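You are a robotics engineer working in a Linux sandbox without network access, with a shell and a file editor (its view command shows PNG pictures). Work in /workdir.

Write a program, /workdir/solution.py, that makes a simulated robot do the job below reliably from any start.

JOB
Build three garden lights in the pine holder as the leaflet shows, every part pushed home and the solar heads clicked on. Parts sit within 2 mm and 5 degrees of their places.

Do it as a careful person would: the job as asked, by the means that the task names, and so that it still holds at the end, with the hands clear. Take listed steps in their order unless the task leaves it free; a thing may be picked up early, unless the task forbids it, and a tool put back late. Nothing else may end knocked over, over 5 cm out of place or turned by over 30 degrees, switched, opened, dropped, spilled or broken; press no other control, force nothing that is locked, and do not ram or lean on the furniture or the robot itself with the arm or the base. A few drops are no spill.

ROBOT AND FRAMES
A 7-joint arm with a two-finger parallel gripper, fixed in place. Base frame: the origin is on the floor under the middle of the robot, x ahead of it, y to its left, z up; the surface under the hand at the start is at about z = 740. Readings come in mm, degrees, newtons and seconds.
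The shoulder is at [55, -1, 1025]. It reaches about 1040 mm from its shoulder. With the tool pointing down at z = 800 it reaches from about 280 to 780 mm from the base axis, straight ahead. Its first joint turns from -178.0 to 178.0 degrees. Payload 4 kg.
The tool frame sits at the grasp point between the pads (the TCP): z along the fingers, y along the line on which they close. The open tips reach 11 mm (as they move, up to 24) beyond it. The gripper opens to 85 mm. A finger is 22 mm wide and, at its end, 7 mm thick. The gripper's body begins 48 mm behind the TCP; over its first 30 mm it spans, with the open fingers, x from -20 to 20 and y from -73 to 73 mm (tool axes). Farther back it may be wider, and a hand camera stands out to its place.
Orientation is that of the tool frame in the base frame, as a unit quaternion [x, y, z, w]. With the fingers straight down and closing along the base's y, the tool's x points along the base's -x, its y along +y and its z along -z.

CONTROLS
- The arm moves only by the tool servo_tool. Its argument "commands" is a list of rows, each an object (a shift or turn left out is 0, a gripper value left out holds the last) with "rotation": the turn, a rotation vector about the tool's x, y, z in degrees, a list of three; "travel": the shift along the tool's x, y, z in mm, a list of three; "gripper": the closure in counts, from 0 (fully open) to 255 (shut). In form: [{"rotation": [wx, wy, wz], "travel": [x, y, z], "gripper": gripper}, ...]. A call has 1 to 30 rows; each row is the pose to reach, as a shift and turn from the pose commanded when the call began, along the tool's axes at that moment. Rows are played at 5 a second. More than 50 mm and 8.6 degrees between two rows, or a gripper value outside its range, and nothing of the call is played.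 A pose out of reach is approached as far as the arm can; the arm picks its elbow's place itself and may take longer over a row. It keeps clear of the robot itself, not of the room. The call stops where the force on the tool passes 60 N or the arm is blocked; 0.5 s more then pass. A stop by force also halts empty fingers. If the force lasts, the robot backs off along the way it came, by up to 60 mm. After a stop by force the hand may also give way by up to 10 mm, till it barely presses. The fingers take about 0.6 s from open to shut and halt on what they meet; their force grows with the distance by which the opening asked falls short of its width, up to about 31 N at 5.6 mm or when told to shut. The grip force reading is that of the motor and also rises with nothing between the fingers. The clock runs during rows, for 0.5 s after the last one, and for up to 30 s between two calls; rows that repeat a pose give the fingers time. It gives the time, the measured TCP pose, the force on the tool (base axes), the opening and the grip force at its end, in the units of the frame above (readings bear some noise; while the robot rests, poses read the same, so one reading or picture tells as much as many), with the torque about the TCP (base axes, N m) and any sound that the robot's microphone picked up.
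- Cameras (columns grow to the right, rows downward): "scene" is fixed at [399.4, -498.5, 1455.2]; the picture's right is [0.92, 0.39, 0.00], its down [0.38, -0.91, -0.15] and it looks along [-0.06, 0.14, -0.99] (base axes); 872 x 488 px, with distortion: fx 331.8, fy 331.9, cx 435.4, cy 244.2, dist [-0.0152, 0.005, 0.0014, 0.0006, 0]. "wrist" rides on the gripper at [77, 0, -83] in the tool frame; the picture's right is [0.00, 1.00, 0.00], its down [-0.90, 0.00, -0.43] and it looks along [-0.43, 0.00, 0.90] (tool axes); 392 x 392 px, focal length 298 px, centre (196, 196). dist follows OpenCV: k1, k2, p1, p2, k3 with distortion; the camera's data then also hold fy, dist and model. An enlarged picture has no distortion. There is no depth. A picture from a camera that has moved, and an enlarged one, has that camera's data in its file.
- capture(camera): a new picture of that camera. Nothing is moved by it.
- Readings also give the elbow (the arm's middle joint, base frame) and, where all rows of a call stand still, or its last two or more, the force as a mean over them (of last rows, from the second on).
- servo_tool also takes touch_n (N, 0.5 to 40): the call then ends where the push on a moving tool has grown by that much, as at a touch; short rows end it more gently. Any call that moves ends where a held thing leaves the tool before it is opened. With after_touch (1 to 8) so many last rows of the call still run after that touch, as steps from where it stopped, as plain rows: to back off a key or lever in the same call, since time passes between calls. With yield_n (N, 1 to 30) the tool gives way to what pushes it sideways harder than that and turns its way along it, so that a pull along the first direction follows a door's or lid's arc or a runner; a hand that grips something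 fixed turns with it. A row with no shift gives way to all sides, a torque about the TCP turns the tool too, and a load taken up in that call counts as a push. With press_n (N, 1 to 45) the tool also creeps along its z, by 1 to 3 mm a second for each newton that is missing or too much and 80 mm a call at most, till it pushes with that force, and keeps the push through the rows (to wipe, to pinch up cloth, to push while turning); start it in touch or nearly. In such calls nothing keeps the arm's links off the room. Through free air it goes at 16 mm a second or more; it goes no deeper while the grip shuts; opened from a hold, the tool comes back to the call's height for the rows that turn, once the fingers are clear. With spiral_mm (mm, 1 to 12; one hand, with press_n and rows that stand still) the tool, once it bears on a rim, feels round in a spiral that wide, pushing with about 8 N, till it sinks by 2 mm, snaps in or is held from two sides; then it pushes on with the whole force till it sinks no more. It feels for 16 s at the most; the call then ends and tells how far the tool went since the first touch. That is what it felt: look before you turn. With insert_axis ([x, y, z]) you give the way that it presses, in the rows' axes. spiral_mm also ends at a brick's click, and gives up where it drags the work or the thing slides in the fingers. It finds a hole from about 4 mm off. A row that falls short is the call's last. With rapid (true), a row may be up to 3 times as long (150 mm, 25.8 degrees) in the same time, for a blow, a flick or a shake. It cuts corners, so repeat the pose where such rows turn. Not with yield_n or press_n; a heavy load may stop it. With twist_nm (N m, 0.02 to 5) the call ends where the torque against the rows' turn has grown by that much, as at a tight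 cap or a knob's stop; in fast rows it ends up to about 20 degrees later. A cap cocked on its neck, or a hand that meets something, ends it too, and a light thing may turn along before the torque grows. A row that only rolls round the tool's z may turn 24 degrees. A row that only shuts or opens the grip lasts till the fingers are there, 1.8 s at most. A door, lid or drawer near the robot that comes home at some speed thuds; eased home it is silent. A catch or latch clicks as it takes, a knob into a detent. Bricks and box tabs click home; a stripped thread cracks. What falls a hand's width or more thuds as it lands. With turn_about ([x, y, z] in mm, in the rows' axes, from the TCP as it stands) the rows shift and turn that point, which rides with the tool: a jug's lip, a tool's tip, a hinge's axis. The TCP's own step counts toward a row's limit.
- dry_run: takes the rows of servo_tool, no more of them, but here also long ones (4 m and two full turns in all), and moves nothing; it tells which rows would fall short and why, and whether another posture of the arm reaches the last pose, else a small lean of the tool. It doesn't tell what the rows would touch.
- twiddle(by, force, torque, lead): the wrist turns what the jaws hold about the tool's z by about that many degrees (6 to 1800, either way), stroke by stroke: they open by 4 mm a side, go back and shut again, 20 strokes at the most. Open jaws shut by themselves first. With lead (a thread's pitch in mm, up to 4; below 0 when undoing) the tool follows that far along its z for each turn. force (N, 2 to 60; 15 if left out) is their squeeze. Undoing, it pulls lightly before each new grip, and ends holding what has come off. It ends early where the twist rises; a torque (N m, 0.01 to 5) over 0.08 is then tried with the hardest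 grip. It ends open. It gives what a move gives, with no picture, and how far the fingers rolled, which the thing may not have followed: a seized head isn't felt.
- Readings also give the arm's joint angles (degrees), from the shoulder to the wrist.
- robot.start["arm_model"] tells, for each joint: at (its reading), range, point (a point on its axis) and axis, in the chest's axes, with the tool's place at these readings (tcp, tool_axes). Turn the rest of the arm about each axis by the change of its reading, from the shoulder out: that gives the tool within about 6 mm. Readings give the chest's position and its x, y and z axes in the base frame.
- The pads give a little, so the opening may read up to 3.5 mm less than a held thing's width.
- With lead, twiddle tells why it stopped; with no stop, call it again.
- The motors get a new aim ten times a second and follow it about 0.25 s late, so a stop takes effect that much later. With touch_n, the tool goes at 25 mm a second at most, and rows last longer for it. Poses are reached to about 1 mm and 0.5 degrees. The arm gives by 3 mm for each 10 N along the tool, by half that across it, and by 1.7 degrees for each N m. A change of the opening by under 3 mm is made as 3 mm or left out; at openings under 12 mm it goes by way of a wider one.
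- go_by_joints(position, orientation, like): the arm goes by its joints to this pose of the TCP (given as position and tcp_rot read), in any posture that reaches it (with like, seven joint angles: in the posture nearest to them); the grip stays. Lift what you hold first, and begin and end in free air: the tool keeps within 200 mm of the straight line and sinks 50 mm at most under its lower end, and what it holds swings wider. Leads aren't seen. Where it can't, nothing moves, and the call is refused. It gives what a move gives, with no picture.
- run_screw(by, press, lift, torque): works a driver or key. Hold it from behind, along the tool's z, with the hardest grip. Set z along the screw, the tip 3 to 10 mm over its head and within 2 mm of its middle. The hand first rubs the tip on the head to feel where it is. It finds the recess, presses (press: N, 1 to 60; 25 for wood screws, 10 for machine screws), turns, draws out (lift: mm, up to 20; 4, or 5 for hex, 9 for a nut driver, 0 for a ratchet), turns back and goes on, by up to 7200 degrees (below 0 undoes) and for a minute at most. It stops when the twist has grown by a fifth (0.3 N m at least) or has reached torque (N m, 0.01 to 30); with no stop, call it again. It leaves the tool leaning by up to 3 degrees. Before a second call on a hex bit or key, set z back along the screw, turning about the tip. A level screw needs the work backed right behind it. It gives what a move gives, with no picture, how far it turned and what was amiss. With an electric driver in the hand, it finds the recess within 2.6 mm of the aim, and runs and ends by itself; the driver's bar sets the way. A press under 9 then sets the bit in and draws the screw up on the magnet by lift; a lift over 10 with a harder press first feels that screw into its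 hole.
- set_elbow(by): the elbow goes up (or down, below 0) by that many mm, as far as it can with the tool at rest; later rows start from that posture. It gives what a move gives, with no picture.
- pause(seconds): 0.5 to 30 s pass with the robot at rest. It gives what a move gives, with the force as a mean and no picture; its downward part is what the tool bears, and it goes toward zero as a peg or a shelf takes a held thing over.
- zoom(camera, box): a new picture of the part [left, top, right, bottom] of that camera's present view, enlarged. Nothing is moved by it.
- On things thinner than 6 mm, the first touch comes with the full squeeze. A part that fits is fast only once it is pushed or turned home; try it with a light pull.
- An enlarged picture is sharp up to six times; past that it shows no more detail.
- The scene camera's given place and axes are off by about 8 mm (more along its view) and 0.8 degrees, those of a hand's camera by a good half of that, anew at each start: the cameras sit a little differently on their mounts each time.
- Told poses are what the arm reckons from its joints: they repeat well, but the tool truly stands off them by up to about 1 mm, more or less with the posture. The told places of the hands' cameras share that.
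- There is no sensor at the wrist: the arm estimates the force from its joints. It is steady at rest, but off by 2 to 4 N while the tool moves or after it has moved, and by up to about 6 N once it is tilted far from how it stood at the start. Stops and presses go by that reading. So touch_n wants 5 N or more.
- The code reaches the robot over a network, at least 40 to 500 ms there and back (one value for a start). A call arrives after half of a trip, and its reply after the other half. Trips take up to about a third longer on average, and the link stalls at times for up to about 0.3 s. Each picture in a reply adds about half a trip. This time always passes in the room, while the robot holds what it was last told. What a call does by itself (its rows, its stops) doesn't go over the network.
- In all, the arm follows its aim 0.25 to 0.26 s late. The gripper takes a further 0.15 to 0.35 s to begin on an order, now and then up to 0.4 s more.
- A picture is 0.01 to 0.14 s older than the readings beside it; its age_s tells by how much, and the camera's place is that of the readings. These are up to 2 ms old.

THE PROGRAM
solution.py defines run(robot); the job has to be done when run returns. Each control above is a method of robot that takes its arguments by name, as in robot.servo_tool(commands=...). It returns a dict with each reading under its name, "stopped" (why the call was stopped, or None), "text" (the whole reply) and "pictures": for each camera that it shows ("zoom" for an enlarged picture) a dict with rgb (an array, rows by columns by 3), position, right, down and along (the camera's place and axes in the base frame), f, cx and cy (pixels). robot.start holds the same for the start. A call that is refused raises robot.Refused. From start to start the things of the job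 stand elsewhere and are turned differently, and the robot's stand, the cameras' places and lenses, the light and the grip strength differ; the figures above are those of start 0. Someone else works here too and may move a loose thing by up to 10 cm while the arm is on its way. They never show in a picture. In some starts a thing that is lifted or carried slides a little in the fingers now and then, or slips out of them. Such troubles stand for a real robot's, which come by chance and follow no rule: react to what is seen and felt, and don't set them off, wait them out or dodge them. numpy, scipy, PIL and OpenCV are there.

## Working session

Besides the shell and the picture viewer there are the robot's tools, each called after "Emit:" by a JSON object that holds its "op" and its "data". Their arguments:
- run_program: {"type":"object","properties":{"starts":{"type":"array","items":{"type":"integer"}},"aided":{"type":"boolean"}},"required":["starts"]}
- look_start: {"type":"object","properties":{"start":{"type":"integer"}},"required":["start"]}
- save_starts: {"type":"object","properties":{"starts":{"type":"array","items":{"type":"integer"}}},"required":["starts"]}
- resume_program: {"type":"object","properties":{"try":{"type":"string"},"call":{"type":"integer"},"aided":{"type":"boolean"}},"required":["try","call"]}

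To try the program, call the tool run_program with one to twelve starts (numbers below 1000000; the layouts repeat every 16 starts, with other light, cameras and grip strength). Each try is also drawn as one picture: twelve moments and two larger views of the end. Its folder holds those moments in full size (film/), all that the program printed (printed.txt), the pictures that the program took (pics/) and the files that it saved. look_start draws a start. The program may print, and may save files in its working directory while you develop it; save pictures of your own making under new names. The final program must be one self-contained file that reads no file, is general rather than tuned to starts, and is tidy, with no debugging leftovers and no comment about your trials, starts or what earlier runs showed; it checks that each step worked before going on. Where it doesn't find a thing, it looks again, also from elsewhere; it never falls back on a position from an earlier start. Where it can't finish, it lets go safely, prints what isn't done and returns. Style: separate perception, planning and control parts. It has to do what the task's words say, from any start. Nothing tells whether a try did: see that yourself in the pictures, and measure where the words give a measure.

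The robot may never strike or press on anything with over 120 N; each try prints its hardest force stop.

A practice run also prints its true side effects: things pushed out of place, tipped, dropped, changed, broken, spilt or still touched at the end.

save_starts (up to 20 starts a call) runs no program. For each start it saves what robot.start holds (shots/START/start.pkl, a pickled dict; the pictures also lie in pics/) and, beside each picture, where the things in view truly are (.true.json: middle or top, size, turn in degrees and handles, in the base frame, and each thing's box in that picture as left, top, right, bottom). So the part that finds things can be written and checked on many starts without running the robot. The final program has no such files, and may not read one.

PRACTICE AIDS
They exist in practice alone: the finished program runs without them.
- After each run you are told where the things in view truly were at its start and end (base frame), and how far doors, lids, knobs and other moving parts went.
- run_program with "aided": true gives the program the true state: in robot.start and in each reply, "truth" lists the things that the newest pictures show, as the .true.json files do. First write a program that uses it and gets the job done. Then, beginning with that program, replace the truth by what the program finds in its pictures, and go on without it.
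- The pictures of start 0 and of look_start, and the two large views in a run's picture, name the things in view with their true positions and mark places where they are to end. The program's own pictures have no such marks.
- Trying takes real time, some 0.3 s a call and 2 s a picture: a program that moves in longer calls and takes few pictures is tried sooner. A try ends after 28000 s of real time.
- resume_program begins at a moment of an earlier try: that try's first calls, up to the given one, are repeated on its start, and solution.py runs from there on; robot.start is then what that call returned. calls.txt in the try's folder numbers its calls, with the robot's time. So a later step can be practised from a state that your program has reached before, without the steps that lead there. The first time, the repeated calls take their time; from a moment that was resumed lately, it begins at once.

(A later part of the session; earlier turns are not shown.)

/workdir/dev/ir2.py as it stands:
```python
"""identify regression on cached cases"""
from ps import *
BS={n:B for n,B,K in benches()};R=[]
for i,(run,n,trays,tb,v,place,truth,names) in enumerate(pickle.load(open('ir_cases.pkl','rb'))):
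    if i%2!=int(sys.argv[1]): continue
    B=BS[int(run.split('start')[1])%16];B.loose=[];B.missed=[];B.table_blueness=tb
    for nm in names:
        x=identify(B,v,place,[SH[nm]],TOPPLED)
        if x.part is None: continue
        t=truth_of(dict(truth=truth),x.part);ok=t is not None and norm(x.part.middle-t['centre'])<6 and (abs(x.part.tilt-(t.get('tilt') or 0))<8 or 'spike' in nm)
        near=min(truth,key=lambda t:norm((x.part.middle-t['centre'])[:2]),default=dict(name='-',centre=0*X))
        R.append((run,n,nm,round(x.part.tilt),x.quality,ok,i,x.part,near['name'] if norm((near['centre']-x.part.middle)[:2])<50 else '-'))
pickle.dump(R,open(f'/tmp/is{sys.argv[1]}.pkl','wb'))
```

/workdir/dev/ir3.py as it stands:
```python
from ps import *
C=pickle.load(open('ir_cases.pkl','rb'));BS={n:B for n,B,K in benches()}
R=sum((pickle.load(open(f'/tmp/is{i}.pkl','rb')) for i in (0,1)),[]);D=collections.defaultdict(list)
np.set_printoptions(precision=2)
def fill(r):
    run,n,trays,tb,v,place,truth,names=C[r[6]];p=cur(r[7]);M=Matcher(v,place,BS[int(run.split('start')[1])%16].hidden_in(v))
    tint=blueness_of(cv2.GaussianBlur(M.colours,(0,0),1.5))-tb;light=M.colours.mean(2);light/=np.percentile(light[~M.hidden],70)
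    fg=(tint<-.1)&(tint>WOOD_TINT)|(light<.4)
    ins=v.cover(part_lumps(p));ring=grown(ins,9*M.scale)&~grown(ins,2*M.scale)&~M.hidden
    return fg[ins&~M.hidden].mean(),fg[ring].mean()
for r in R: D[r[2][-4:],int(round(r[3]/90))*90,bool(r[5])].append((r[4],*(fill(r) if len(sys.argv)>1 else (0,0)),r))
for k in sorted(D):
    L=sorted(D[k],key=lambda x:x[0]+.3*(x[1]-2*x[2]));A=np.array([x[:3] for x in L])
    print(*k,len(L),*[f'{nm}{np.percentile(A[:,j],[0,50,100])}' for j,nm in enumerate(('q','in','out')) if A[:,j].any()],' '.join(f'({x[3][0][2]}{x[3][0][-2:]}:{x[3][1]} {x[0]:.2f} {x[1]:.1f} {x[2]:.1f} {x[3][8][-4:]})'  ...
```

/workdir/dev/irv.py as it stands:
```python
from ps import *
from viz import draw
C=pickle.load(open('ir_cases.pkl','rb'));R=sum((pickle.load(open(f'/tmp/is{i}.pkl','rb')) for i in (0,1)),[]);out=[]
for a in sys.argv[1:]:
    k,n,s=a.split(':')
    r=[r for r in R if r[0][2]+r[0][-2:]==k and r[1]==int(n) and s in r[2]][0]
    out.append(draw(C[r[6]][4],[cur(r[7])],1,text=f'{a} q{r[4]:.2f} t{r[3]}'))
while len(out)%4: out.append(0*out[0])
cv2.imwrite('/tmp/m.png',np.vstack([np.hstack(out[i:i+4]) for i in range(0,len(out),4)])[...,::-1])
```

```bash
cd /workdir/dev; cp wrap_u.py ../solution.py
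```

```text
(no output)
```

Emit:
{"op": "run_program", "data": {"starts": [85,86,87,88], "aided": true}}

```text
start 85: the program ran to its end; ended at 1806 s after 839 calls; force stops 0; side effects: none; picture: runs/025_start85/film.png
truly, at the start (base frame, mm): ground spike middle [504.0, 363.0, 773.0], turned -91.0 degrees; steel stem middle [644.0, 360.0, 802.0], turned -91.0 degrees; reflector base middle [824.0, -370.0, 777.0], turned 107.0 degrees; ribbed lens middle [424.0, -227.0, 762.0], turned -75.0 degrees; ground spike middle [502.0, 293.0, 773.0], turned -91.0 degrees; steel stem middle [642.0, 290.0, 802.0], turned -91.0 degrees; reflector base middle [663.0, -121.0, 777.0], turned 126.0 degrees; ribbed lens middle [549.0, -91.0, 762.0], turned 11.0 degrees; ground spike middle [500.0, 223.0, 773.0], turned -91.0 degrees; steel stem middle [641.0, 220.0, 802.0], turned -91.0 degrees; reflector base middle [564.0, -322.0, 777.0], turned 12.0 degrees; ribbed lens middle [543.0, -205.0, 762.0], turned -166.0 degrees; solar head middle [423.0, -426.0, 750.0], turned -134.0 degrees; solar head middle [543.0, -527.0, 750.0], turned 91.0 degrees; solar head middle [447.0, -107.0, 750.0], turned 64.0 degrees; parts board middle [557.0, 292.0, 756.0], turned -91.0 degrees
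truly, at the end (base frame, mm): ground spike middle [604.0, -50.0, 794.0], turned 59.0 degrees; steel stem middle [605.0, 60.0, 870.0], turned -128.0 degrees; reflector base middle [605.0, -161.0, 935.0], turned 136.0 degrees; ribbed lens middle [461.0, -405.0, 763.0], turned 150.0 degrees; ground spike middle [605.0, -161.0, 794.0], turned 79.0 degrees; steel stem middle [605.0, -161.0, 870.0], turned -136.0 degrees; reflector base middle [605.0, 60.0, 935.0], turned 112.0 degrees; ribbed lens middle [605.0, 60.0, 964.0], turned 12.0 degrees; ground spike middle [605.0, 60.0, 794.0], turned -151.0 degrees; steel stem middle [604.0, -50.0, 870.0], turned -106.0 degrees; reflector base middle [604.0, -50.0, 935.0], turned 42.0 degrees; ribbed lens middle [604.0, -50.0, 963.0], turned -76.0 degrees; solar head middle [460.0, 76.0, 750.0], turned -52.0 degrees; solar head middle [543.0, -527.0, 750.0], turned 91.0 degrees; solar head middle [447.0, -107.0, 750.0], turned 64.0 degrees
Setback: the ribbed lens is not where it was.
Setback: the ribbed lens is not where it was.
Setback: the ribbed lens is not where it was.
Setback: the ribbed lens is not where it was.
Setback: the ribbed lens is not where it was.
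Setback: the ribbed lens is not where it was.
Setback: the ribbed lens is not where it was.
Not done: the solar head of light 1, the solar head of light 2, the ribbed lens of light 3, the solar head of light 3.

start 86: the program ran to its end; ended at 1642 s after 891 calls; force stops 0; side effects: none; picture: runs/025_start86/film.png
truly, at the start (base frame, mm): ground spike middle [66.0, 584.0, 773.0], turned -16.0 degrees; steel stem middle [104.0, 720.0, 802.0], turned -16.0 degrees; reflector base middle [558.0, 102.0, 777.0], turned -132.0 degrees; ribbed lens middle [517.0, 217.0, 762.0], turned 145.0 degrees; ground spike middle [134.0, 565.0, 773.0], turned -16.0 degrees; steel stem middle [172.0, 701.0, 802.0], turned -16.0 degrees; reflector base middle [436.0, 336.0, 777.0], turned 37.0 degrees; ribbed lens middle [506.0, 50.0, 762.0], turned -35.0 degrees; ground spike middle [201.0, 547.0, 773.0], turned -16.0 degrees; steel stem middle [239.0, 682.0, 802.0], turned -16.0 degrees; reflector base middle [579.0, 11.0, 777.0], turned -144.0 degrees; ribbed lens middle [881.0, 190.0, 762.0], turned 139.0 degrees; solar head middle [655.0, 482.0, 750.0], turned 141.0 degrees; solar head middle [311.0, 326.0, 750.0], turned 175.0 degrees; solar head middle [702.0, -82.0, 750.0], turned 116.0 degrees; dish block middle [686.0, 233.0, 751.0], turned -45.0 degrees
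truly, at the end (base frame, mm): steel stem middle [350.0, 505.0, 870.0], turned -46.0 degrees; reflector base middle [505.0, 350.0, 935.0], turned -102.0 degrees; ribbed lens middle [350.0, 505.0, 964.0], turned 174.0 degrees; steel stem middle [427.0, 427.0, 870.0], turned -60.0 degrees; reflector base middle [350.0, 505.0, 935.0], turned 66.0 degrees; ribbed lens middle [-43.0, 676.0, 763.0], turned 50.0 degrees; steel stem middle [505.0, 350.0, 870.0], turned -46.0 degrees; reflector base middle [428.0, 428.0, 935.0], turned -69.0 degrees; ribbed lens middle [428.0, 428.0, 964.0], turned 169.0 degrees; solar head middle [655.0, 482.0, 750.0], turned 141.0 degrees; solar head middle [311.0, 326.0, 750.0], turned 175.0 degrees; solar head middle [724.0, -19.0, 750.0], turned -27.0 degrees
Setback: no ribbed lens can be taken.
Setback: no ribbed lens can be taken.
Setback: no ribbed lens can be taken.
Setback: no ribbed lens can be taken.
Setback: no ribbed lens can be taken.
Setback: no ribbed lens can be taken.
Setback: no ribbed lens can be taken.
Not done: the ribbed lens of light 1, the solar head of light 1, the solar head of light 2, the solar head of light 3.

start 87: the program ran to its end; ended at 3501 s after 1297 calls; force stops 0; side effects: none; picture: runs/025_start87/film.png
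truly, at the start (base frame, mm): ground spike middle [552.0, -194.0, 773.0], turned -124.0 degrees; steel stem middle [669.0, -271.0, 802.0], turned -124.0 degrees; reflector base middle [33.0, -841.0, 777.0], turned -105.0 degrees; ribbed lens middle [275.0, -410.0, 762.0], turned 161.0 degrees; ground spike middle [513.0, -252.0, 773.0], turned -124.0 degrees; steel stem middle [631.0, -330.0, 802.0], turned -124.0 degrees; reflector base middle [338.0, -672.0, 777.0], turned 21.0 degrees; ribbed lens middle [171.0, -625.0, 762.0], turned -165.0 degrees; ground spike middle [475.0, -310.0, 773.0], turned -124.0 degrees; steel stem middle [592.0, -388.0, 802.0], turned -124.0 degrees; reflector base middle [376.0, -863.0, 777.0], turned -92.0 degrees; ribbed lens middle [188.0, -449.0, 762.0], turned 114.0 degrees; solar head middle [68.0, -648.0, 750.0], turned 38.0 degrees; solar head middle [131.0, -705.0, 750.0], turned 134.0 degrees; solar head middle [-45.0, -733.0, 750.0], turned 179.0 degrees; parts board middle [560.0, -283.0, 756.0], turned -124.0 degrees
truly, at the end (base frame, mm): ground spike middle [314.0, -611.0, 794.0], turned -54.0 degrees; steel stem middle [392.0, -534.0, 870.0], turned 174.0 degrees; reflector base middle [471.0, -456.0, 935.0], turned -60.0 degrees; ribbed lens middle [275.0, -410.0, 762.0], turned 161.0 degrees; ground spike middle [392.0, -534.0, 794.0], turned -46.0 degrees; steel stem middle [470.0, -456.0, 870.0], turned -153.0 degrees; reflector base middle [120.0, -576.0, 801.0], turned -59.0 degrees; ribbed lens middle [124.0, -574.0, 763.0], turned 101.0 degrees; ground spike middle [470.0, -456.0, 794.0], turned 122.0 degrees; steel stem middle [314.0, -611.0, 870.0], turned -167.0 degrees; reflector base middle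 [376.0, -863.0, 777.0], turned -92.0 degrees; ribbed lens middle [188.0, -449.0, 762.0], turned 114.0 degrees; solar head middle [651.0, -71.0, 750.0], turned 4.0 degrees; solar head middle [131.0, -705.0, 750.0], turned 134.0 degrees; solar head middle [-45.0, -733.0, 750.0], turned 179.0 degrees
Setback: the reflector base is not where it was.
Setback: the reflector base is not where it was.
Setback: the reflector base is not where it was.
Setback: the reflector base is not where it was.
Setback: the reflector base is not where it was.
Setback: the reflector base is not where it was.
Setback: the reflector base is not where it was.
Not done: the reflector base of light 1, the ribbed lens of light 1, the solar head of light 1, the reflector base of light 2, the ribbed lens of light 2, the solar head of light 2, the ribbed lens of light 3, the solar head of light 3.

start 88: the program ran to its end; ended at 1906 s after 1053 calls; force stops 0; side effects: none; picture: runs/025_start88/film.png
truly, at the start (base frame, mm): ground spike middle [546.0, -98.0, 773.0], turned -119.0 degrees; steel stem middle [668.0, -167.0, 802.0], turned -119.0 degrees; reflector base middle [351.0, -289.0, 777.0], turned 68.0 degrees; ribbed lens middle [494.0, -534.0, 762.0], turned -141.0 degrees; ground spike middle [511.0, -159.0, 773.0], turned -119.0 degrees; steel stem middle [634.0, -228.0, 802.0], turned -119.0 degrees; reflector base middle [97.0, -838.0, 777.0], turned 38.0 degrees; ribbed lens middle [236.0, -328.0, 762.0], turned -70.0 degrees; ground spike middle [477.0, -220.0, 773.0], turned -119.0 degrees; steel stem middle [600.0, -289.0, 802.0], turned -119.0 degrees; reflector base middle [213.0, -777.0, 764.0], turned 118.0 degrees; ribbed lens middle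 [492.0, -743.0, 762.0], turned 154.0 degrees; solar head middle [257.0, -439.0, 750.0], turned 37.0 degrees; solar head middle [76.0, -620.0, 750.0], turned -119.0 degrees; solar head middle [-33.0, -747.0, 750.0], turned -61.0 degrees; parts board middle [560.0, -186.0, 756.0], turned -119.0 degrees
truly, at the end (base frame, mm): ground spike middle [350.0, -505.0, 794.0], turned 16.0 degrees; steel stem middle [350.0, -505.0, 870.0], turned -179.0 degrees; reflector base middle [428.0, -427.0, 935.0], turned 36.0 degrees; ribbed lens middle [506.0, -350.0, 963.0], turned -142.0 degrees; ground spike middle [428.0, -427.0, 794.0], turned 102.0 degrees; steel stem middle [428.0, -427.0, 870.0], turned -164.0 degrees; reflector base middle [506.0, -350.0, 935.0], turned 83.0 degrees; ribbed lens middle [428.0, -427.0, 963.0], turned -120.0 degrees; ground spike middle [506.0, -349.0, 794.0], turned -40.0 degrees; steel stem middle [506.0, -349.0, 870.0], turned -135.0 degrees; reflector base middle [350.0, -505.0, 935.0], turned -35.0 degrees; ribbed lens middle [350.0, -505.0, 963.0], turned 155.0 degrees; solar head middle [506.0, -350.0, 990.0], turned 45.0 degrees; solar head middle [350.0, -505.0, 990.0], turned -135.0 degrees; solar head middle [428.0, -427.0, 990.0], turned 45.0 degrees
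preparing solar head Setback('the arm could not rise')
preparing ribbed lens Setback('the arm was stopped on its way')
Setback: the reflector base is not where it was.
Setback: the reflector base is not between the fingers.
The lights are built.
```

```bash
cd /workdir/dev; ls; wc -l src/*.py; ls -d /workdir/* | head -50
```

```text
__pycache__
benches.pkl
build.sh
cal0.npy
cal0.py
core.py
dbg.py
dr.py
dr.sh
ed.py
ev.py
ex.py
geo.py
gj.py
hy.py
idl.py
ih.py
ih2.py
ih3.py
ins.py
ir.py
ir.sh
ir2.py
ir3.py
ir_cases.pkl
irv.py
keep
kin.py
lg.sh
ln.sh
mont.py
nb.py
ps.py
ps2.py
ps2.sh
rec.py
rf.py
rf2.py
rp.py
shp.py
sl.sh
sm.sh
src
sv.py
t1.py
t2.py
t3.py
te.py
viz.py
wrap.py
wrap_n.py
wrap_u.py
  327 src/a_geometry.py
  775 src/b_perception.py
  453 src/c_planning.py
  141 src/d_control.py
  356 src/e_job.py
 2052 total
/workdir/dev
/workdir/pics
/workdir/runs
/workdir/shots
/workdir/solution.py
/workdir/start0
```

```bash
cd /workdir/dev; cat src/a_geometry.py
```

```text
"""Build three solar garden lights in the pine holder, step by step as the leaflet shows.

Lengths are in mm, angles in degrees and forces in newtons. Places are in the base frame
unless a name or a docstring says otherwise.
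"""
from collections import Counter
from copy import copy
from dataclasses import dataclass, replace
from functools import lru_cache
from itertools import combinations, product
from math import acos, atan2, cos, degrees, hypot, radians, sin, sqrt

import cv2
import numpy as np
from numpy.linalg import norm
from scipy import ndimage
from scipy.optimize import least_squares
from scipy.spatial.transform import Rotation

# ======================================================================================
# Geometry: frames, the parts and the hand
# ======================================================================================

X, Y, UP = np.eye(3)
LEVEL = X + Y
TABLE_Z = 740.0
HOLDER_SIZE = (290.0, 60.0, 75.0)
BRACKETS_SIZE = (340.0, 30.0, 25.0)
HOLDER_TOP = TABLE_Z + HOLDER_SIZE[2]
HOLE_PITCH = 110.0
BOARD_HEIGHT = 12.0
DISH_BLOCK_HEIGHT = 22.0
CRADLE_HEIGHT = 33.0
LEAFLET_WIDTH, LEAFLET_HEIGHT, LEAFLET_LEAN = 420.0, 297.0, 27.0
FULL_OPENING = 85.3
PAD_HALF_WIDTH = 11.0


def unit(vector):
    return vector / np.maximum(norm(vector, axis=-1, keepdims=True), 1e-12)


def wrap(angle, period=360.0):
    return (angle + period / 2) % period - period / 2


def heading(angle):
    return np.array([cos(radians(angle)), sin(radians(angle)), 0.0])


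def bearing(vector):
    return degrees(atan2(vector[1], vector[0]))


def angle_between(a, b):
    return degrees(atan2(norm(np.cross(a, b)), a @ b))


def rot_z(angle):
    c, s = cos(radians(angle)), sin(radians(angle))
    return np.array([[c, -s, 0.0], [s, c, 0.0], [0.0, 0.0, 1.0]])


def rot_y(angle):
    c, s = cos(radians(angle)), sin(radians(angle))
    return np.array([[c, 0.0, s], [0.0, 1.0, 0.0], [-s, 0.0, c]])


def rotation(vector):
    return cv2.Rodrigues(np.radians(np.asarray(vector, float)))[0]


def rotation_vector(matrix):
    return Rotation.from_matrix(matrix).as_rotvec(degrees=True)


def frame_along(axis):
    """An orthonormal frame whose z is the axis and whose y is level."""
    y = np.cross(UP, axis)
    y = unit(y) if norm(y) > 1e-6 else Y
    return np.column_stack([np.cross(y, axis), y, axis])


def tool_axes(yaw, lean=0.0):
    """Fingers down with the camera's side towards yaw, then leant that way by lean."""
    return rot_z(yaw) @ np.diag([1.0, -1.0, -1.0]) @ rot_y(lean)


@dataclass(frozen=True, eq=False)
class Pose:
    p: np.ndarray
    R: np.ndarray

    def moved(self, shift):
        return Pose(self.p + shift, self.R)

    def apply(self, points):
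        return points @ self.R.T + self.p

    def inverse(self):
        return Pose(-self.p @ self.R, self.R.T)

    def step_to(self, other):
        """The shift and the turn to another pose, along this pose's axes."""
        return (other.p - self.p) @ self.R, rotation_vector(self.R.T @ other.R)

    def towards(self, other, share):
        shift, turn = self.step_to(other)
        return Pose(self.apply(share * shift), self.R @ rotation(share * turn))

    def is_near(self, other, distance, angle):
        shift, turn = self.step_to(other)
        return norm(shift) <= distance and norm(turn) <= angle


ORIGIN = Pose(np.zeros(3), np.eye(3))


def subdivide(poses, distance, angle):
    """The path through the poses in steps no longer than given, without its first pose."""
    path = []
    for a, b in zip(poses, poses[1:]):
        shift, turn = a.step_to(b)
        count = int(max(norm(shift) / distance, norm(turn) / angle)) + 1
        path += [a.towards(b, (i + 1) / count) for i in range(count)]
    return path


@dataclass(frozen=True, eq=False)
class Shape:
    """A round part. Heights run up from its foot as it stands in the finished light.

    An edge's contrast is 1 if it is brighter outside, -1 if inside and 0 if either may be.
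    """
    name: str
    profile: tuple          # (radius, height, contrast or None for an edge too faint to use)
    rims: tuple = ()        # (radius, height, contrast) of circles on the end faces
    lifted_rims: tuple = ()     # those that show only while it is held in the air
    clear: bool = False
    finned: float = -np.inf     # up to this height it is a cross of flat fins
    slack: float = 0.4      # how far its true outline may lie off that of the profile
    dark: tuple = (0, 1)    # the least and the most of it that looks dark
    rests: tuple = ()       # the tilts at which it rests on a level surface
    reversible: bool = False
    grips: tuple = (0,)     # heights at which it can be gripped; it is fitted by the first
    shoulder: tuple = ()    # (opening, height) at which the fingertips can push it down
    seat: float = 0.0       # height of the foot over the holder's top, when home
    buried: float = 0.0     # the height up to which it cannot be made out, when home
    play: float = 2.7       # how far off its line it still finds its way in
    overlap: float = 0.0    # travel from meeting the part beneath to home
    caught: float = 0.0     # the stretch of that travel in which it can no longer miss
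    tight: float = 0.0      # the last stretch, which needs a push

    @property
    def length(self):
        return self.profile[-1][1]

    @property
    def radius(self):
        return max(point[0] for point in self.profile)

    @property
    def width(self):
        return 2 * self.radius

    @property
    def free_opening(self):
        """The opening at which the fingers pass the part."""
        return self.width + 17


def dome(radius, height, sign):
    """The profile of a dark half ball, upwards; it bulges up if sign is 1, down if -1."""
    angles = sorted(sign * radians(angle) for angle in (0, 20, 40, 60, 80, 89))
    return tuple((radius * cos(a), height + radius * sin(a), 1) for a in angles)


HOLE = Shape("hole", ((8.3, -1, None), (8.3, 0, None)), rims=((8.3, 0, 1),), slack=0.8)
SPIKE = Shape(
    "ground spike",
    ((0.5, 0, 1), (8, 32, 0), (8, 68, 0), (11.4, 68, 0), (11.4, 73, 0), (9, 73, 0))
    + dome(9, 86, 1),
    finned=68, slack=0.8, dark=(0.5, 1), rests=(84.5, 101),
    grips=(70, 84), shoulder=(0, 95), seat=-68, buried=68, play=5, overlap=68, caught=30)
STEM = Shape(
    "steel stem", ((10, 0, None), (10.4, 0.4, 0), (10.4, 99.4, 0), (10, 100, None)),
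    rims=((9.45, 0, 1), (9.45, 100, 1)), rests=(0, 90), reversible=True,
    grips=(84, 50, 95), shoulder=(14, 100), seat=5, overlap=22, caught=17, tight=10)
REFLECTOR = Shape(
    "reflector base",
    dome(9, 9, -1) + ((9, 22, 1), (11, 22, 1), (23.9, 31.8, 1), (23.9, 43, 1), (19.6, 43, 1),
                      (19.6, 52.8, 1), (15, 52.8, 0), (1.2, 74, 0)),
    rims=((15, 52.8, 0),), dark=(0.2, 1), rests=(0, 59.5, 90, 114), grips=(37.5, 9),
    shoulder=(41, 43), seat=83, buried=22, overlap=22, caught=17, tight=10)
LENS = Shape(
    "ribbed lens", ((22.8, 0, 0), (22.8, 10, 0), (26, 38, 0), (26, 43.7, 0), (25, 45, None)),
    rims=((23.15, 45, 0), (26, 43.7, 0)), lifted_rims=((19.95, 0, 0), (22.85, 0, 0)),
    clear=True, dark=(0, 0.2), rests=(0, 84.5, 180), grips=(39, 6), shoulder=(42, 45), seat=126,
    play=1.35, overlap=31, caught=7.5, tight=5)
HEAD = Shape(
    "solar head", ((29.1, 0, 0), (29.15, 17.3, 0), (27.6, 20, 0)),
    rims=((24.6, 20, 1), (26.6, 0, 0)), rests=(0, 90, 180), grips=(11,),
    shoulder=(20, 20), seat=165, play=1.35, overlap=6, caught=3.2, tight=1.2)
STEPS = (SPIKE, STEM, REFLECTOR, LENS, HEAD)


@dataclass(frozen=True, eq=False)
class Part:
    shape: Shape
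    foot: np.ndarray
    axis: np.ndarray
    grip: int = 0           # which of the shape's grips is meant

    def at(self, height):
        return self.foot + height * self.axis

    @property
    def middle(self):
        return self.at(self.shape.length / 2)

    @property
    def top(self):
        return self.at(self.shape.length)

    @property
    def waist(self):
        """The point of the axis at which it is gripped."""
        return self.at(self.shape.grips[self.grip])

    @property
    def width(self):
        """Its diameter at the waist."""
        radii, heights, _ = zip(*self.shape.profile)
        return 2 * np.interp(self.shape.grips[self.grip], heights, radii)

    @property
    def tilt(self):
        return angle_between(self.axis, UP)

    @property
    def is_lying(self):
        return 45 < self.tilt < 135

    @property
    def is_propped(self):
        """Whether it can only keep its tilt by leaning on something."""
        return all(abs(self.tilt - tilt) > 3 for tilt in self.shape.rests + (90,))

    @property
    def lowest(self):
        return min(self.at(h)[2] - r * hypot(*self.axis[:2]) for r, h, _ in self.shape.profile)

    def is_at(self, other):
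        return norm(self.middle - other.middle) < 20

    def by_each_grip(self):
        """The part as it stands or, if it has toppled, once for each place to grip it at."""
        if self.tilt < 4:
            return [replace(self, grip=0)]
        ends = [self] + [Part(self.shape, self.top, -self.axis)] * self.shape.reversible
        return [replace(end, grip=grip) for end in ends for grip in range(len(self.shape.grips))]

    def moved(self, shift):
        return replace(self, foot=self.foot + shift)

    def turned(self, vector):
        """The part after a turn about its waist."""
        return self.moved(-self.waist).carried_by(Pose(self.waist, rotation(vector)))

    def carried_by(self, pose):
        return replace(self, foot=pose.apply(self.foot), axis=pose.R @ self.axis)

    def rings(self, count=12):
        """Points round each circle of the profile, as an array [circle, point, xyz]."""
        spokes = np.array([heading(360 * i / count) for i in range(count)])
        spokes = spokes @ frame_along(self.axis).T
        return np.array([self.at(h) + r * spokes for r, h, _ in self.shape.profile])


def resting(shape, tilt, yaw, level):
    """A part at rest on a level, with its middle over the origin."""
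    axis = rot_z(yaw) @ rot_y(tilt) @ UP
    part = Part(shape, -axis * shape.length / 2, axis)
    return part.moved((level - part.lowest) * UP)


@dataclass(frozen=True, eq=False)
class Box:
    pose: Pose
    half: np.ndarray

    def corners(self):
        return self.pose.apply(np.array(list(product((-1, 1), repeat=3))) * self.half)

    @property
    def top(self):
        return self.pose.p[2] + self.half[2]

    def margin(self, point):
        """How far inside the sides of a standing box a point lies."""
        return (self.half - np.abs((point - self.pose.p) @ self.pose.R))[:2].min()


CAMERA = Pose(np.array([76.9, 0.0, -83.0]), rot_y(-25.48) @ rot_z(90))     # in the tool frame


def tip_reach(opening):
    """How far the fingertips stand beyond the TCP at an opening."""
    return min(24.0, sqrt(57.15 ** 2 - (opening / 2 - 5) ** 2) - 32.3)


@lru_cache(maxsize=None)
def hand_spheres(opening):
    """Rows of x, y, z, radius in the tool frame that cover the hand up to the wrist."""
    gap, tip = opening / 2, tip_reach(opening)
    side = [(x, gap + share * thickness, tip - back, 0)
            for back, thickness in ((0, 7), (13, 9), (26, 12), (38, 15))
            for x in (-PAD_HALF_WIDTH, 0, PAD_HALF_WIDTH) for share in (0, 1)]
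    for x in (-7, 7):
        side += [(x, gap + 17, tip - 50, 13), (x, gap / 2 + 38, tip / 2 - 52, 13),
                 (x, 54 + gap / 7, -62, 14), (x, 28, -60, 14)]
    side += [(0, 22, -88, 30), (52, 6, -108, 14), (70, 10, -98, 16), (86, 10, -90, 16),
             (-44, 8, -90, 15), (-44, 8, -108, 15), (54, 12, -160, 20), (54, 32, -160, 20)]
    middle = [(0, 0, -72, 24)] + [(0, 0, -z, 40) for z in range(100, 200, 25)]
    middle += [(0, 0, -z, 48) for z in range(205, 320, 35)]
    return np.array(side + [(x, -y, z, r) for x, y, z, r in side] + middle, float)
```

```bash
cd /workdir/dev; sed -n 1,400p src/b_perception.py
```

```text
# ======================================================================================
# Perception: pictures, outlines, calibration and finding things
# ======================================================================================

CAMERA_AXES = ("right", "down", "along")
WOOD_TINT = -0.58           # wood is less blue than the table by at least this


class View:
    """A picture with its camera. mount is the camera's shift and turn off its told place."""

    def __init__(self, picture, mount=np.zeros(6)):
        self.picture = picture
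        self.rgb = picture["rgb"]
        axes = np.column_stack([picture[name] for name in CAMERA_AXES])
        left, _, right = np.linalg.svd(axes)
        told = Pose(np.array(picture["position"], float), left @ right)
        self.pose = Pose(told.apply(mount[:3]), told.R @ rotation(mount[3:]))
        self.focal = picture["f"]
        self.centre = np.array([picture["cx"], picture["cy"]]) - 0.5
        self.size = np.array(self.rgb.shape[1::-1])

    def project(self, points):
        local = (points - self.pose.p) @ self.pose.R
        return local[..., :2] / np.maximum(local[..., 2:], 5.0) * self.focal + self.centre

    def scale(self, points):
        """Pixels per millimetre at the points."""
        return self.focal / np.maximum((points - self.pose.p) @ self.pose.R[:, 2], 5.0)

    def on_level(self, pixels, z):
        rays = (pixels - self.centre) / self.focal @ self.pose.R[:, :2].T + self.pose.R[:, 2]
        return self.pose.p + rays * (z - self.pose.p[2]) / np.minimum(rays[..., 2:], -0.02)

    def shows(self, pixels, margin=0.0):
        return np.all((pixels >= margin) & (pixels <= self.size - 1 - margin), axis=-1)

    def lookup(self, image, pixels):
        index = np.clip(np.rint(pixels).astype(int), 0, self.size - 1)
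        return image[index[..., 1], index[..., 0]]

    def cover(self, lumps, grow=0):
        """The pixels that the convex hulls of some point sets cover."""
        mask = np.zeros(self.rgb.shape[:2], np.uint8)
        for points in lumps:
            hull = cv2.convexHull(np.rint(self.project(points)).astype(np.int32))
            cv2.fillConvexPoly(mask, hull, 1)
        return grown(mask, grow)


def blueness_of(rgb):
    return np.log((rgb[..., 2] + 6) / (rgb[..., 0] + 6))


def disc(radius):
    return cv2.getStructuringElement(cv2.MORPH_ELLIPSE, (2 * int(radius) + 1,) * 2)


def grown(mask, radius):
    return cv2.dilate(mask.astype(np.uint8), disc(radius)) > 0


def shrunk(mask, radius):
    return ~grown(~mask, radius)


def pixels_of(mask):
    return np.argwhere(mask)[:, ::-1].astype(float)


def blobs(mask, least):
    """The pixels of each connected patch that has at least so many."""
    count, labels, stats, _ = cv2.connectedComponentsWithStats(mask.astype(np.uint8))
    return [pixels_of(labels == i) for i in range(1, count) if stats[i, cv2.CC_STAT_AREA] >= least]


def part_lumps(part):
    rings = part.rings(20)
    return list(np.concatenate([rings[:-1], rings[1:]], axis=1))


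def finger_lumps(pose, opening):
    gap, tip = opening / 2, tip_reach(opening)
    sections = ((12, gap, gap + 8, tip), (13, gap, gap + 20, tip - 38),
                (20, gap, gap + 32, tip - 42), (20, 12, 72, -55))
    lumps = []
    for side in (-1, 1):
        rings = [[(sx * x, side * y, z) for sx in (-1, 1) for y in (inner, outer)]
                 for x, inner, outer, z in sections]
        lumps += [pose.apply(np.array(a + b)) for a, b in zip(rings, rings[1:])]
    return lumps


# ---- Fitting a part's outline to a picture --------------------------------------------

@dataclass(frozen=True, eq=False)
class Outline:
    points: np.ndarray      # on the part's visible edges
    normals: np.ndarray     # outwards, square to the edge and to the line of sight
    contrast: np.ndarray

    def select(self, keep):
        return Outline(self.points[keep], self.normals[keep], self.contrast[keep])

    def in_picture(self, view):
        pixels = view.project(self.points)
        along = np.cross(self.normals, unit(self.points - view.pose.p))
        along = unit(view.project(self.points + 0.1 * along) - pixels)
        across = view.project(self.points + 0.1 * self.normals) - pixels
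        return pixels, unit(across - along * np.sum(across * along, axis=1, keepdims=True))


def edge_samples(shape, eye_radius, eye_height, spacing=2.5):
    """Rows of radius, height, angle, radial and upward run (0 on circles), contrast, is-rim."""
    corners = np.array([(0, shape.profile[0][1])] + [point[:2] for point in shape.profile]
                       + [(0, shape.length)], float)
    runs = np.diff(corners, axis=0)
    sideways = runs[:, 1] * eye_radius
    ahead = -runs[:, 1] * corners[:-1, 0] - runs[:, 0] * (eye_height - corners[:-1, 1])

    def circle(radius, share=1.0):
        return np.linspace(0, 2 * np.pi, int(share * max(40, 2 * np.pi * radius / spacing)), False)

    rows = []
    for i, (radius, height, contrast) in enumerate(shape.profile):
        if contrast is None:
            continue
        fin = height < shape.finned
        if runs[i, 0] * runs[i + 1, 1] > runs[i, 1] * runs[i + 1, 0] and not fin:
            angles = circle(radius)
            facing = np.outer(np.cos(angles), sideways[i:i + 2]) + ahead[i:i + 2]
            rows += [(radius, height, a, 0, 0, contrast, 0) for a in angles[facing.prod(1) < 0]]
        if abs(ahead[i + 1]) < abs(sideways[i + 1]) or fin:
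            angle = acos(0.0 if fin else -ahead[i + 1] / sideways[i + 1])
            spoke = np.array([cos(angle), sin(angle), 0.0])
            sight = unit(radius * spoke + (-eye_radius, 0, height - eye_height))
            run = runs[i + 1, 0] * spoke + runs[i + 1, 1] * UP
            count = int(sqrt(max(run @ run - (run @ sight) ** 2, 0.0)) / spacing) + 1
            rows += [(*(corners[i + 1] + (k + 0.5) / count * runs[i + 1]), side * angle,
                      *runs[i + 1], contrast, 0) for k in range(count) for side in (-1, 1)]
    for radius, height, contrast in shape.rims:
        face_on = min(1.0, 1.5 * abs(eye_height - height) / hypot(eye_radius, eye_height - height))
        rows += [(radius, height, a, 0, 0, contrast, 1) for a in circle(radius, face_on)]
    return np.array(rows, float)


def outline(part, eye):
    """The silhouette of a part and the rims that are seen from the eye."""
    shape, offset = part.shape, eye - part.foot
    eye_height = offset @ part.axis
    across = unit(np.cross(part.axis, offset + 1e-3 * X))
    frame = np.column_stack([np.cross(across, part.axis), across, part.axis])
    eye = offset @ frame
    radius, height, angle, run, rise, contrast, is_rim = edge_samples(shape, eye[0], eye_height).T
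    spokes = np.column_stack([np.cos(angle), np.sin(angle), np.zeros_like(angle)])
    points = spokes * radius[:, None] + np.outer(height, UP)
    tangents = np.where(rise[:, None] > 0, spokes * run[:, None] + np.outer(rise, UP),
                        np.cross(UP, spokes))
    sight = unit(points - eye)
    normals = unit(np.cross(tangents, sight))
    normals *= np.where(np.sum(normals * spokes, axis=1) < 0, -1, 1)[:, None]

    depths = np.arange(-60.5, 61, 1.5)
    probes = points[:, None] + depths[:, None] * sight[:, None]
    radii, heights = np.array([point[:2] for point in shape.profile], float).T
    girth = np.minimum(*(np.interp(probes[..., 2] + slack, heights, radii, 0, 0)
                         for slack in (-0.2, 0.2)))
    inside = (norm(probes[..., :2], axis=2) < girth - 0.3) & (probes[..., 2] > shape.finned)
    hidden = inside[:, depths < 0].any(axis=1) & (not shape.clear)
    seen = np.where(is_rim > 0, ~hidden, ~inside.any(axis=1))
    return Outline(points @ frame.T + part.foot, normals @ frame.T, contrast).select(seen)


def edge_strength(slopes, contrast):
    """How well colour slopes [..., rgb] across an edge suit its expected contrast."""
    return np.where(contrast == 0, np.sqrt(np.mean(slopes ** 2, axis=-1)),
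                    contrast * slopes.mean(axis=-1))


@dataclass(frozen=True, eq=False)
class Match:
    part: Part
    quality: float          # how well its outline lies on edges of the picture, 0 to 1
    points: int = 0         # how many points of the outline this rests on


AT_REST = (5, 5, 0.3, 0.3, 0.3, 6)
ASLANT = (5, 5, 2, 6, 6, 6)
IN_GRIP = (0.5, 0.3, 0.5, 0.3, 1, 0.3)


class Matcher:
    """Fits outlines to one picture. Hidden pixels and points under a height are left out.

    A reach is how far to search along x, y and z. A freedom is how far a part is likely to
    be shifted along and turned about them.
    """
    FAINT = 0.12            # the weakest slope that counts, in root grey levels per mm
    LEAST_POINTS = 16
    COARSE, FINE = 2.5, 0.8

    def __init__(self, view, near, hidden=None, above=-np.inf):
        self.view, self.hidden, self.above = view, hidden, above
        self.scale = float(view.scale(near))
        rgb = view.rgb.astype(np.float32)
        self.colours = cv2.GaussianBlur(rgb, (0, 0), max(0.7, 0.2 * self.scale))
        self.slopes = {}
        for step in (self.COARSE, self.FINE):
            tones = cv2.GaussianBlur(np.sqrt(rgb + 4), (0, 0), max(0.8, 0.5 * step * self.scale))
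            self.slopes[step] = np.stack(np.gradient(tones * self.scale, axis=(1, 0)), axis=2)

    def visible(self, part):
        """The edges in view and the number of points that they are to be judged by."""
        edges = outline(part, self.view.pose.p)
        edges = edges.select(edges.points[:, 2] > self.above)
        pixels = self.view.project(edges.points)
        keep = self.view.shows(pixels, 3)
        if self.hidden is not None:
            keep &= ~self.view.lookup(self.hidden, pixels)
        return edges.select(keep), max(keep.sum(), 0.6 * len(keep), self.LEAST_POINTS)

    def search(self, part, reach, step, drag=0.0):
        """The best match on a grid of shifts, each millimetre of which counts drag against it."""
        edges, count = self.visible(part)
        if len(edges.points) < self.LEAST_POINTS:
            return Match(part, 0.0)
        share = len(edges.points) / count
        edges = edges.select(slice(None, None, 3 if step == self.COARSE else 1))
        counts = (np.array(reach) / step).astype(int)
        shifts = step * (np.indices(2 * counts + 1).reshape(3, -1).T - counts)
        pixels = self.view.project(edges.points + shifts[:, None])
        slopes = self.view.lookup(self.slopes[step], pixels)
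        u, v = edges.in_picture(self.view)[1].astype(np.float32).T[..., None]
        square = edge_strength(slopes[:, :, 0] * u + slopes[:, :, 1] * v, edges.contrast)
        askew = np.abs(slopes[:, :, 1] * u - slopes[:, :, 0] * v).mean(axis=-1)
        votes = np.maximum(square - 1.5 * askew, 0) / (np.abs(square) + self.FAINT / 2)
        scores = share * np.mean(votes * self.view.shows(pixels), axis=1)
        best = np.argmax(scores - drag * norm(shifts, axis=1))
        return Match(part.moved(shifts[best]), float(scores[best]), count)

    def offsets(self, edges, window):
        """How far outside each outline point its edge lies in the picture, and how sure it is."""
        pixels, across = edges.in_picture(self.view)
        reach = max(2.5, window * self.scale)
        steps = np.arange(-int(2 * reach) - 2, int(2 * reach) + 3) / 2
        grid = (pixels[:, None] + steps[:, None] * across[:, None]).astype(np.float32)
        colours = cv2.remap(self.colours, grid, None, cv2.INTER_CUBIC,
                            borderMode=cv2.BORDER_REPLICATE)
        level = 2 * np.sqrt(colours.mean(axis=(1, 2), keepdims=True) + 4)
        slopes = (colours[:, 2:] - colours[:, :-2]) * self.scale / level
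        strength = edge_strength(slopes, edges.contrast[:, None])
        before, middle, after = strength[:, :-2], strength[:, 1:-1], strength[:, 2:]
        peaks = np.where((middle >= before) & (middle > after), np.maximum(middle, 0), 0)
        steps = steps[2:-2]
        best = np.arange(len(pixels)), (np.sqrt(peaks) * np.exp(-(steps / reach) ** 2)).argmax(1)
        bend = np.minimum(before[best] - 2 * middle[best] + after[best], -1e-9)
        found = steps[best[1]] + np.clip(0.25 * (before[best] - after[best]) / bend, -0.5, 0.5)
        per_mm = np.sum((self.view.project(edges.points + edges.normals) - pixels) * across, 1)
        return found / per_mm, np.clip(peaks[best] / self.FAINT - 0.5, 0, 1)

    def refine(self, part, freedom):
        """Draw the outline onto the edges next to it."""
        stiffness, total = (0.6 / np.array(freedom)) ** 2, np.zeros(6)
        for window in (2.0, 1.5, 1.0, 1.0, 0.7, 0.7):
            edges, _ = self.visible(part)
            if len(edges.points) < self.LEAST_POINTS:
                return Match(part, 0.0)
            offsets, sureness = self.offsets(edges, window)
            levers = np.radians(np.cross(edges.points - part.waist, edges.normals))
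            effect = np.hstack([edges.normals, levers])
            step, spread = np.zeros(6), max(0.3 * window, part.shape.slack)
            for _ in range(3):
                weights = sureness / (1 + ((offsets - effect @ step) / spread) ** 2)
                step = np.linalg.solve((effect.T * weights) @ effect + np.diag(stiffness),
                                       (effect.T * weights) @ offsets - stiffness * total)
            total += step
            part = part.turned(step[3:]).moved(step[:3])
        return self.search(part, (0, 0, 0), self.FINE)

    def fits(self, guesses, reach, freedom, count=2):
        """Search from every guess, coarsely and then finely, and refine so many; the best first."""
        def best(matches, count):
            return sorted(matches, key=lambda match: -match.quality * sqrt(match.points))[:count]

        if max(reach) > 6:
            rough = best((self.search(guess, reach, self.COARSE) for guess in guesses), count + 2)
            guesses, reach = [match.part for match in rough], np.minimum(reach, 3.5)
        close = best((self.search(guess, reach, self.FINE) for guess in guesses), count)
        return best((self.refine(match.part, freedom) for match in close), count)

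    def follow_slide(self, held):
        """The best fit of a held part (tool frame). Slides are rare, and long ones the rarest."""
        def slide(match):
            return hypot(norm(match.part.waist - held.waist),
                         angle_between(match.part.axis, held.axis))

        def score(match):
            return match.quality - 0.025 * min(slide(match), 2) - 0.0003 * slide(match) ** 2

        guesses = [self.search(held.turned(turn * Y), (10, 0, 10), self.FINE, drag=0.005)
                   for turn in np.arange(-24, 25, 1.5)]
        guesses = [held] + [match.part for match in sorted(guesses, key=score)[-6:]]
        return max((self.refine(guess, IN_GRIP) for guess in guesses), key=score)

    def colour_bonus(self, part, table_blueness):
        """What the colours add to a match's quality.

        A part must look as dark or as clear as it should. A lying one has faint edges, but it
        fills its outline with a colour that is neither the table's nor that of wood.
        """
        light = self.colours.mean(axis=2)
        free = np.ones(light.shape, bool) if self.hidden is None else ~self.hidden
        cover = self.view.cover(part_lumps(part))
        inside = cover & free
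        around = grown(cover, 9 * self.scale) & ~grown(cover, 2 * self.scale) & free
        if not (inside.any() and around.any()):
            return -1.0
        shade = light / np.percentile(light[free], 70)
        dark = (shade < 0.55) | (shade > 1.35) & (part.shape.clear and not part.is_lying)
        if not part.shape.dark[0] <= dark[inside].mean() <= part.shape.dark[1]:
            return -1.0
        tint = blueness_of(cv2.GaussianBlur(self.colours, (0, 0), 1.5)) - table_blueness
        other = (WOOD_TINT < tint) & (tint < -0.1) | (shade < 0.4)
        return 0.3 * (other[inside].mean() - 2 * other[around].mean() - 0.5) * part.is_lying


def stripe_direction(view, head):
    """The direction of the stripes on a solar head's panel."""
    tones = cv2.GaussianBlur(np.sqrt(view.rgb.mean(axis=2, dtype=np.float32)), (0, 0),
                             0.25 * float(view.scale(head.top)))
    grid = np.stack(np.meshgrid(np.arange(-14, 15), np.arange(-17, 17, 0.4), 0), axis=-1)[:, :, 0]
    frame = frame_along(head.axis)

    def sharpness(angle):
        pixels = view.project(head.top + grid @ (frame @ rot_z(angle)).T).astype(np.float32)
        ridges = np.diff(cv2.remap(tones, pixels, None, cv2.INTER_LINEAR), 2, axis=0)
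        return np.sum(np.tanh(ridges / 0.2).mean(axis=1) ** 2)

    angles = np.arange(0, 180, 0.5)
    scores = ndimage.gaussian_filter1d([sharpness(angle) for angle in angles], 1.5, mode="wrap")
    return frame @ heading(angles[scores.argmax()])


# ---- Colours and furniture ------------------------------------------------------------

class Colours:
    """Sorts the pixels of a wide picture into blue table, wood and other things on the table."""

    def __init__(self, view):
        rgb = cv2.GaussianBlur(view.rgb.astype(np.float32), (0, 0), 1.0)
        blueness, light = blueness_of(rgb), rgb.mean(axis=2) + 6
        lit = light > 0.6 * np.median(light)
        bluish = lit & (blueness >= np.percentile(blueness[lit], 88))
        for _ in range(3):
            self.table_blueness = np.median(blueness[bluish])
            tint = blueness - self.table_blueness
            bluish = lit & (np.abs(tint) < 0.1)
        self.light = light / np.median(light[bluish])
        self.table = (np.abs(tint) < 0.11) & (self.light > 0.4)
        self.wood = (tint < WOOD_TINT) & (self.light > 0.33)
        hull = np.zeros(light.shape, np.uint8)
        patches = blobs(shrunk(self.table, 2), 0.004 * light.size)
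        if patches:
            cv2.fillConvexPoly(hull, cv2.convexHull(np.vstack(patches).astype(np.int32)), 1)
        self.within = hull > 0
        self.other = self.within & ~self.table & ~self.wood
        self.glassy = self.table & (light > 1.02 * ndimage.median_filter(light, 9))


def table_bearings(view, shoulder):
    """The bearings from the shoulder between which the blue table lies, or None."""
    patches = blobs(shrunk(Colours(view).table, 2), 1500)
    if not patches:
        return None
    points = view.on_level(np.vstack(patches), TABLE_Z) - shoulder
    points = points[norm(points[:, :2], axis=1) < 900]
    if len(points) < 500:
        return None
    return np.percentile(np.degrees(np.arctan2(points[:, 1], points[:, 0])), [0.5, 99.5])


def holes_in(view):
    """The places of dark round holes in wood, taken to be at the holder's height."""
    colours = Colours(view)
    around = cv2.morphologyEx(colours.light, cv2.MORPH_CLOSE, disc(16))
    in_wood = cv2.blur(colours.wood.astype(np.float32), (35, 35)) > 0.3
    holes = []
    for pixels in blobs((colours.light < 0.55 * around) & in_wood, 25):
        place = view.on_level(pixels.mean(axis=0), HOLDER_TOP)
        if 80 < len(pixels) / view.scale(place) ** 2 < 400:
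            match = Matcher(view, place).refine(Part(HOLE, place, UP), (10, 10) + (0.01,) * 4)
            if match.quality > 0.7:
                holes.append(match.part.foot)
    return holes


def find_holder(views):
    """The three holes of the holder, evenly spaced on a line, or None."""
    places = [hole for view in views for hole in holes_in(view)]
```

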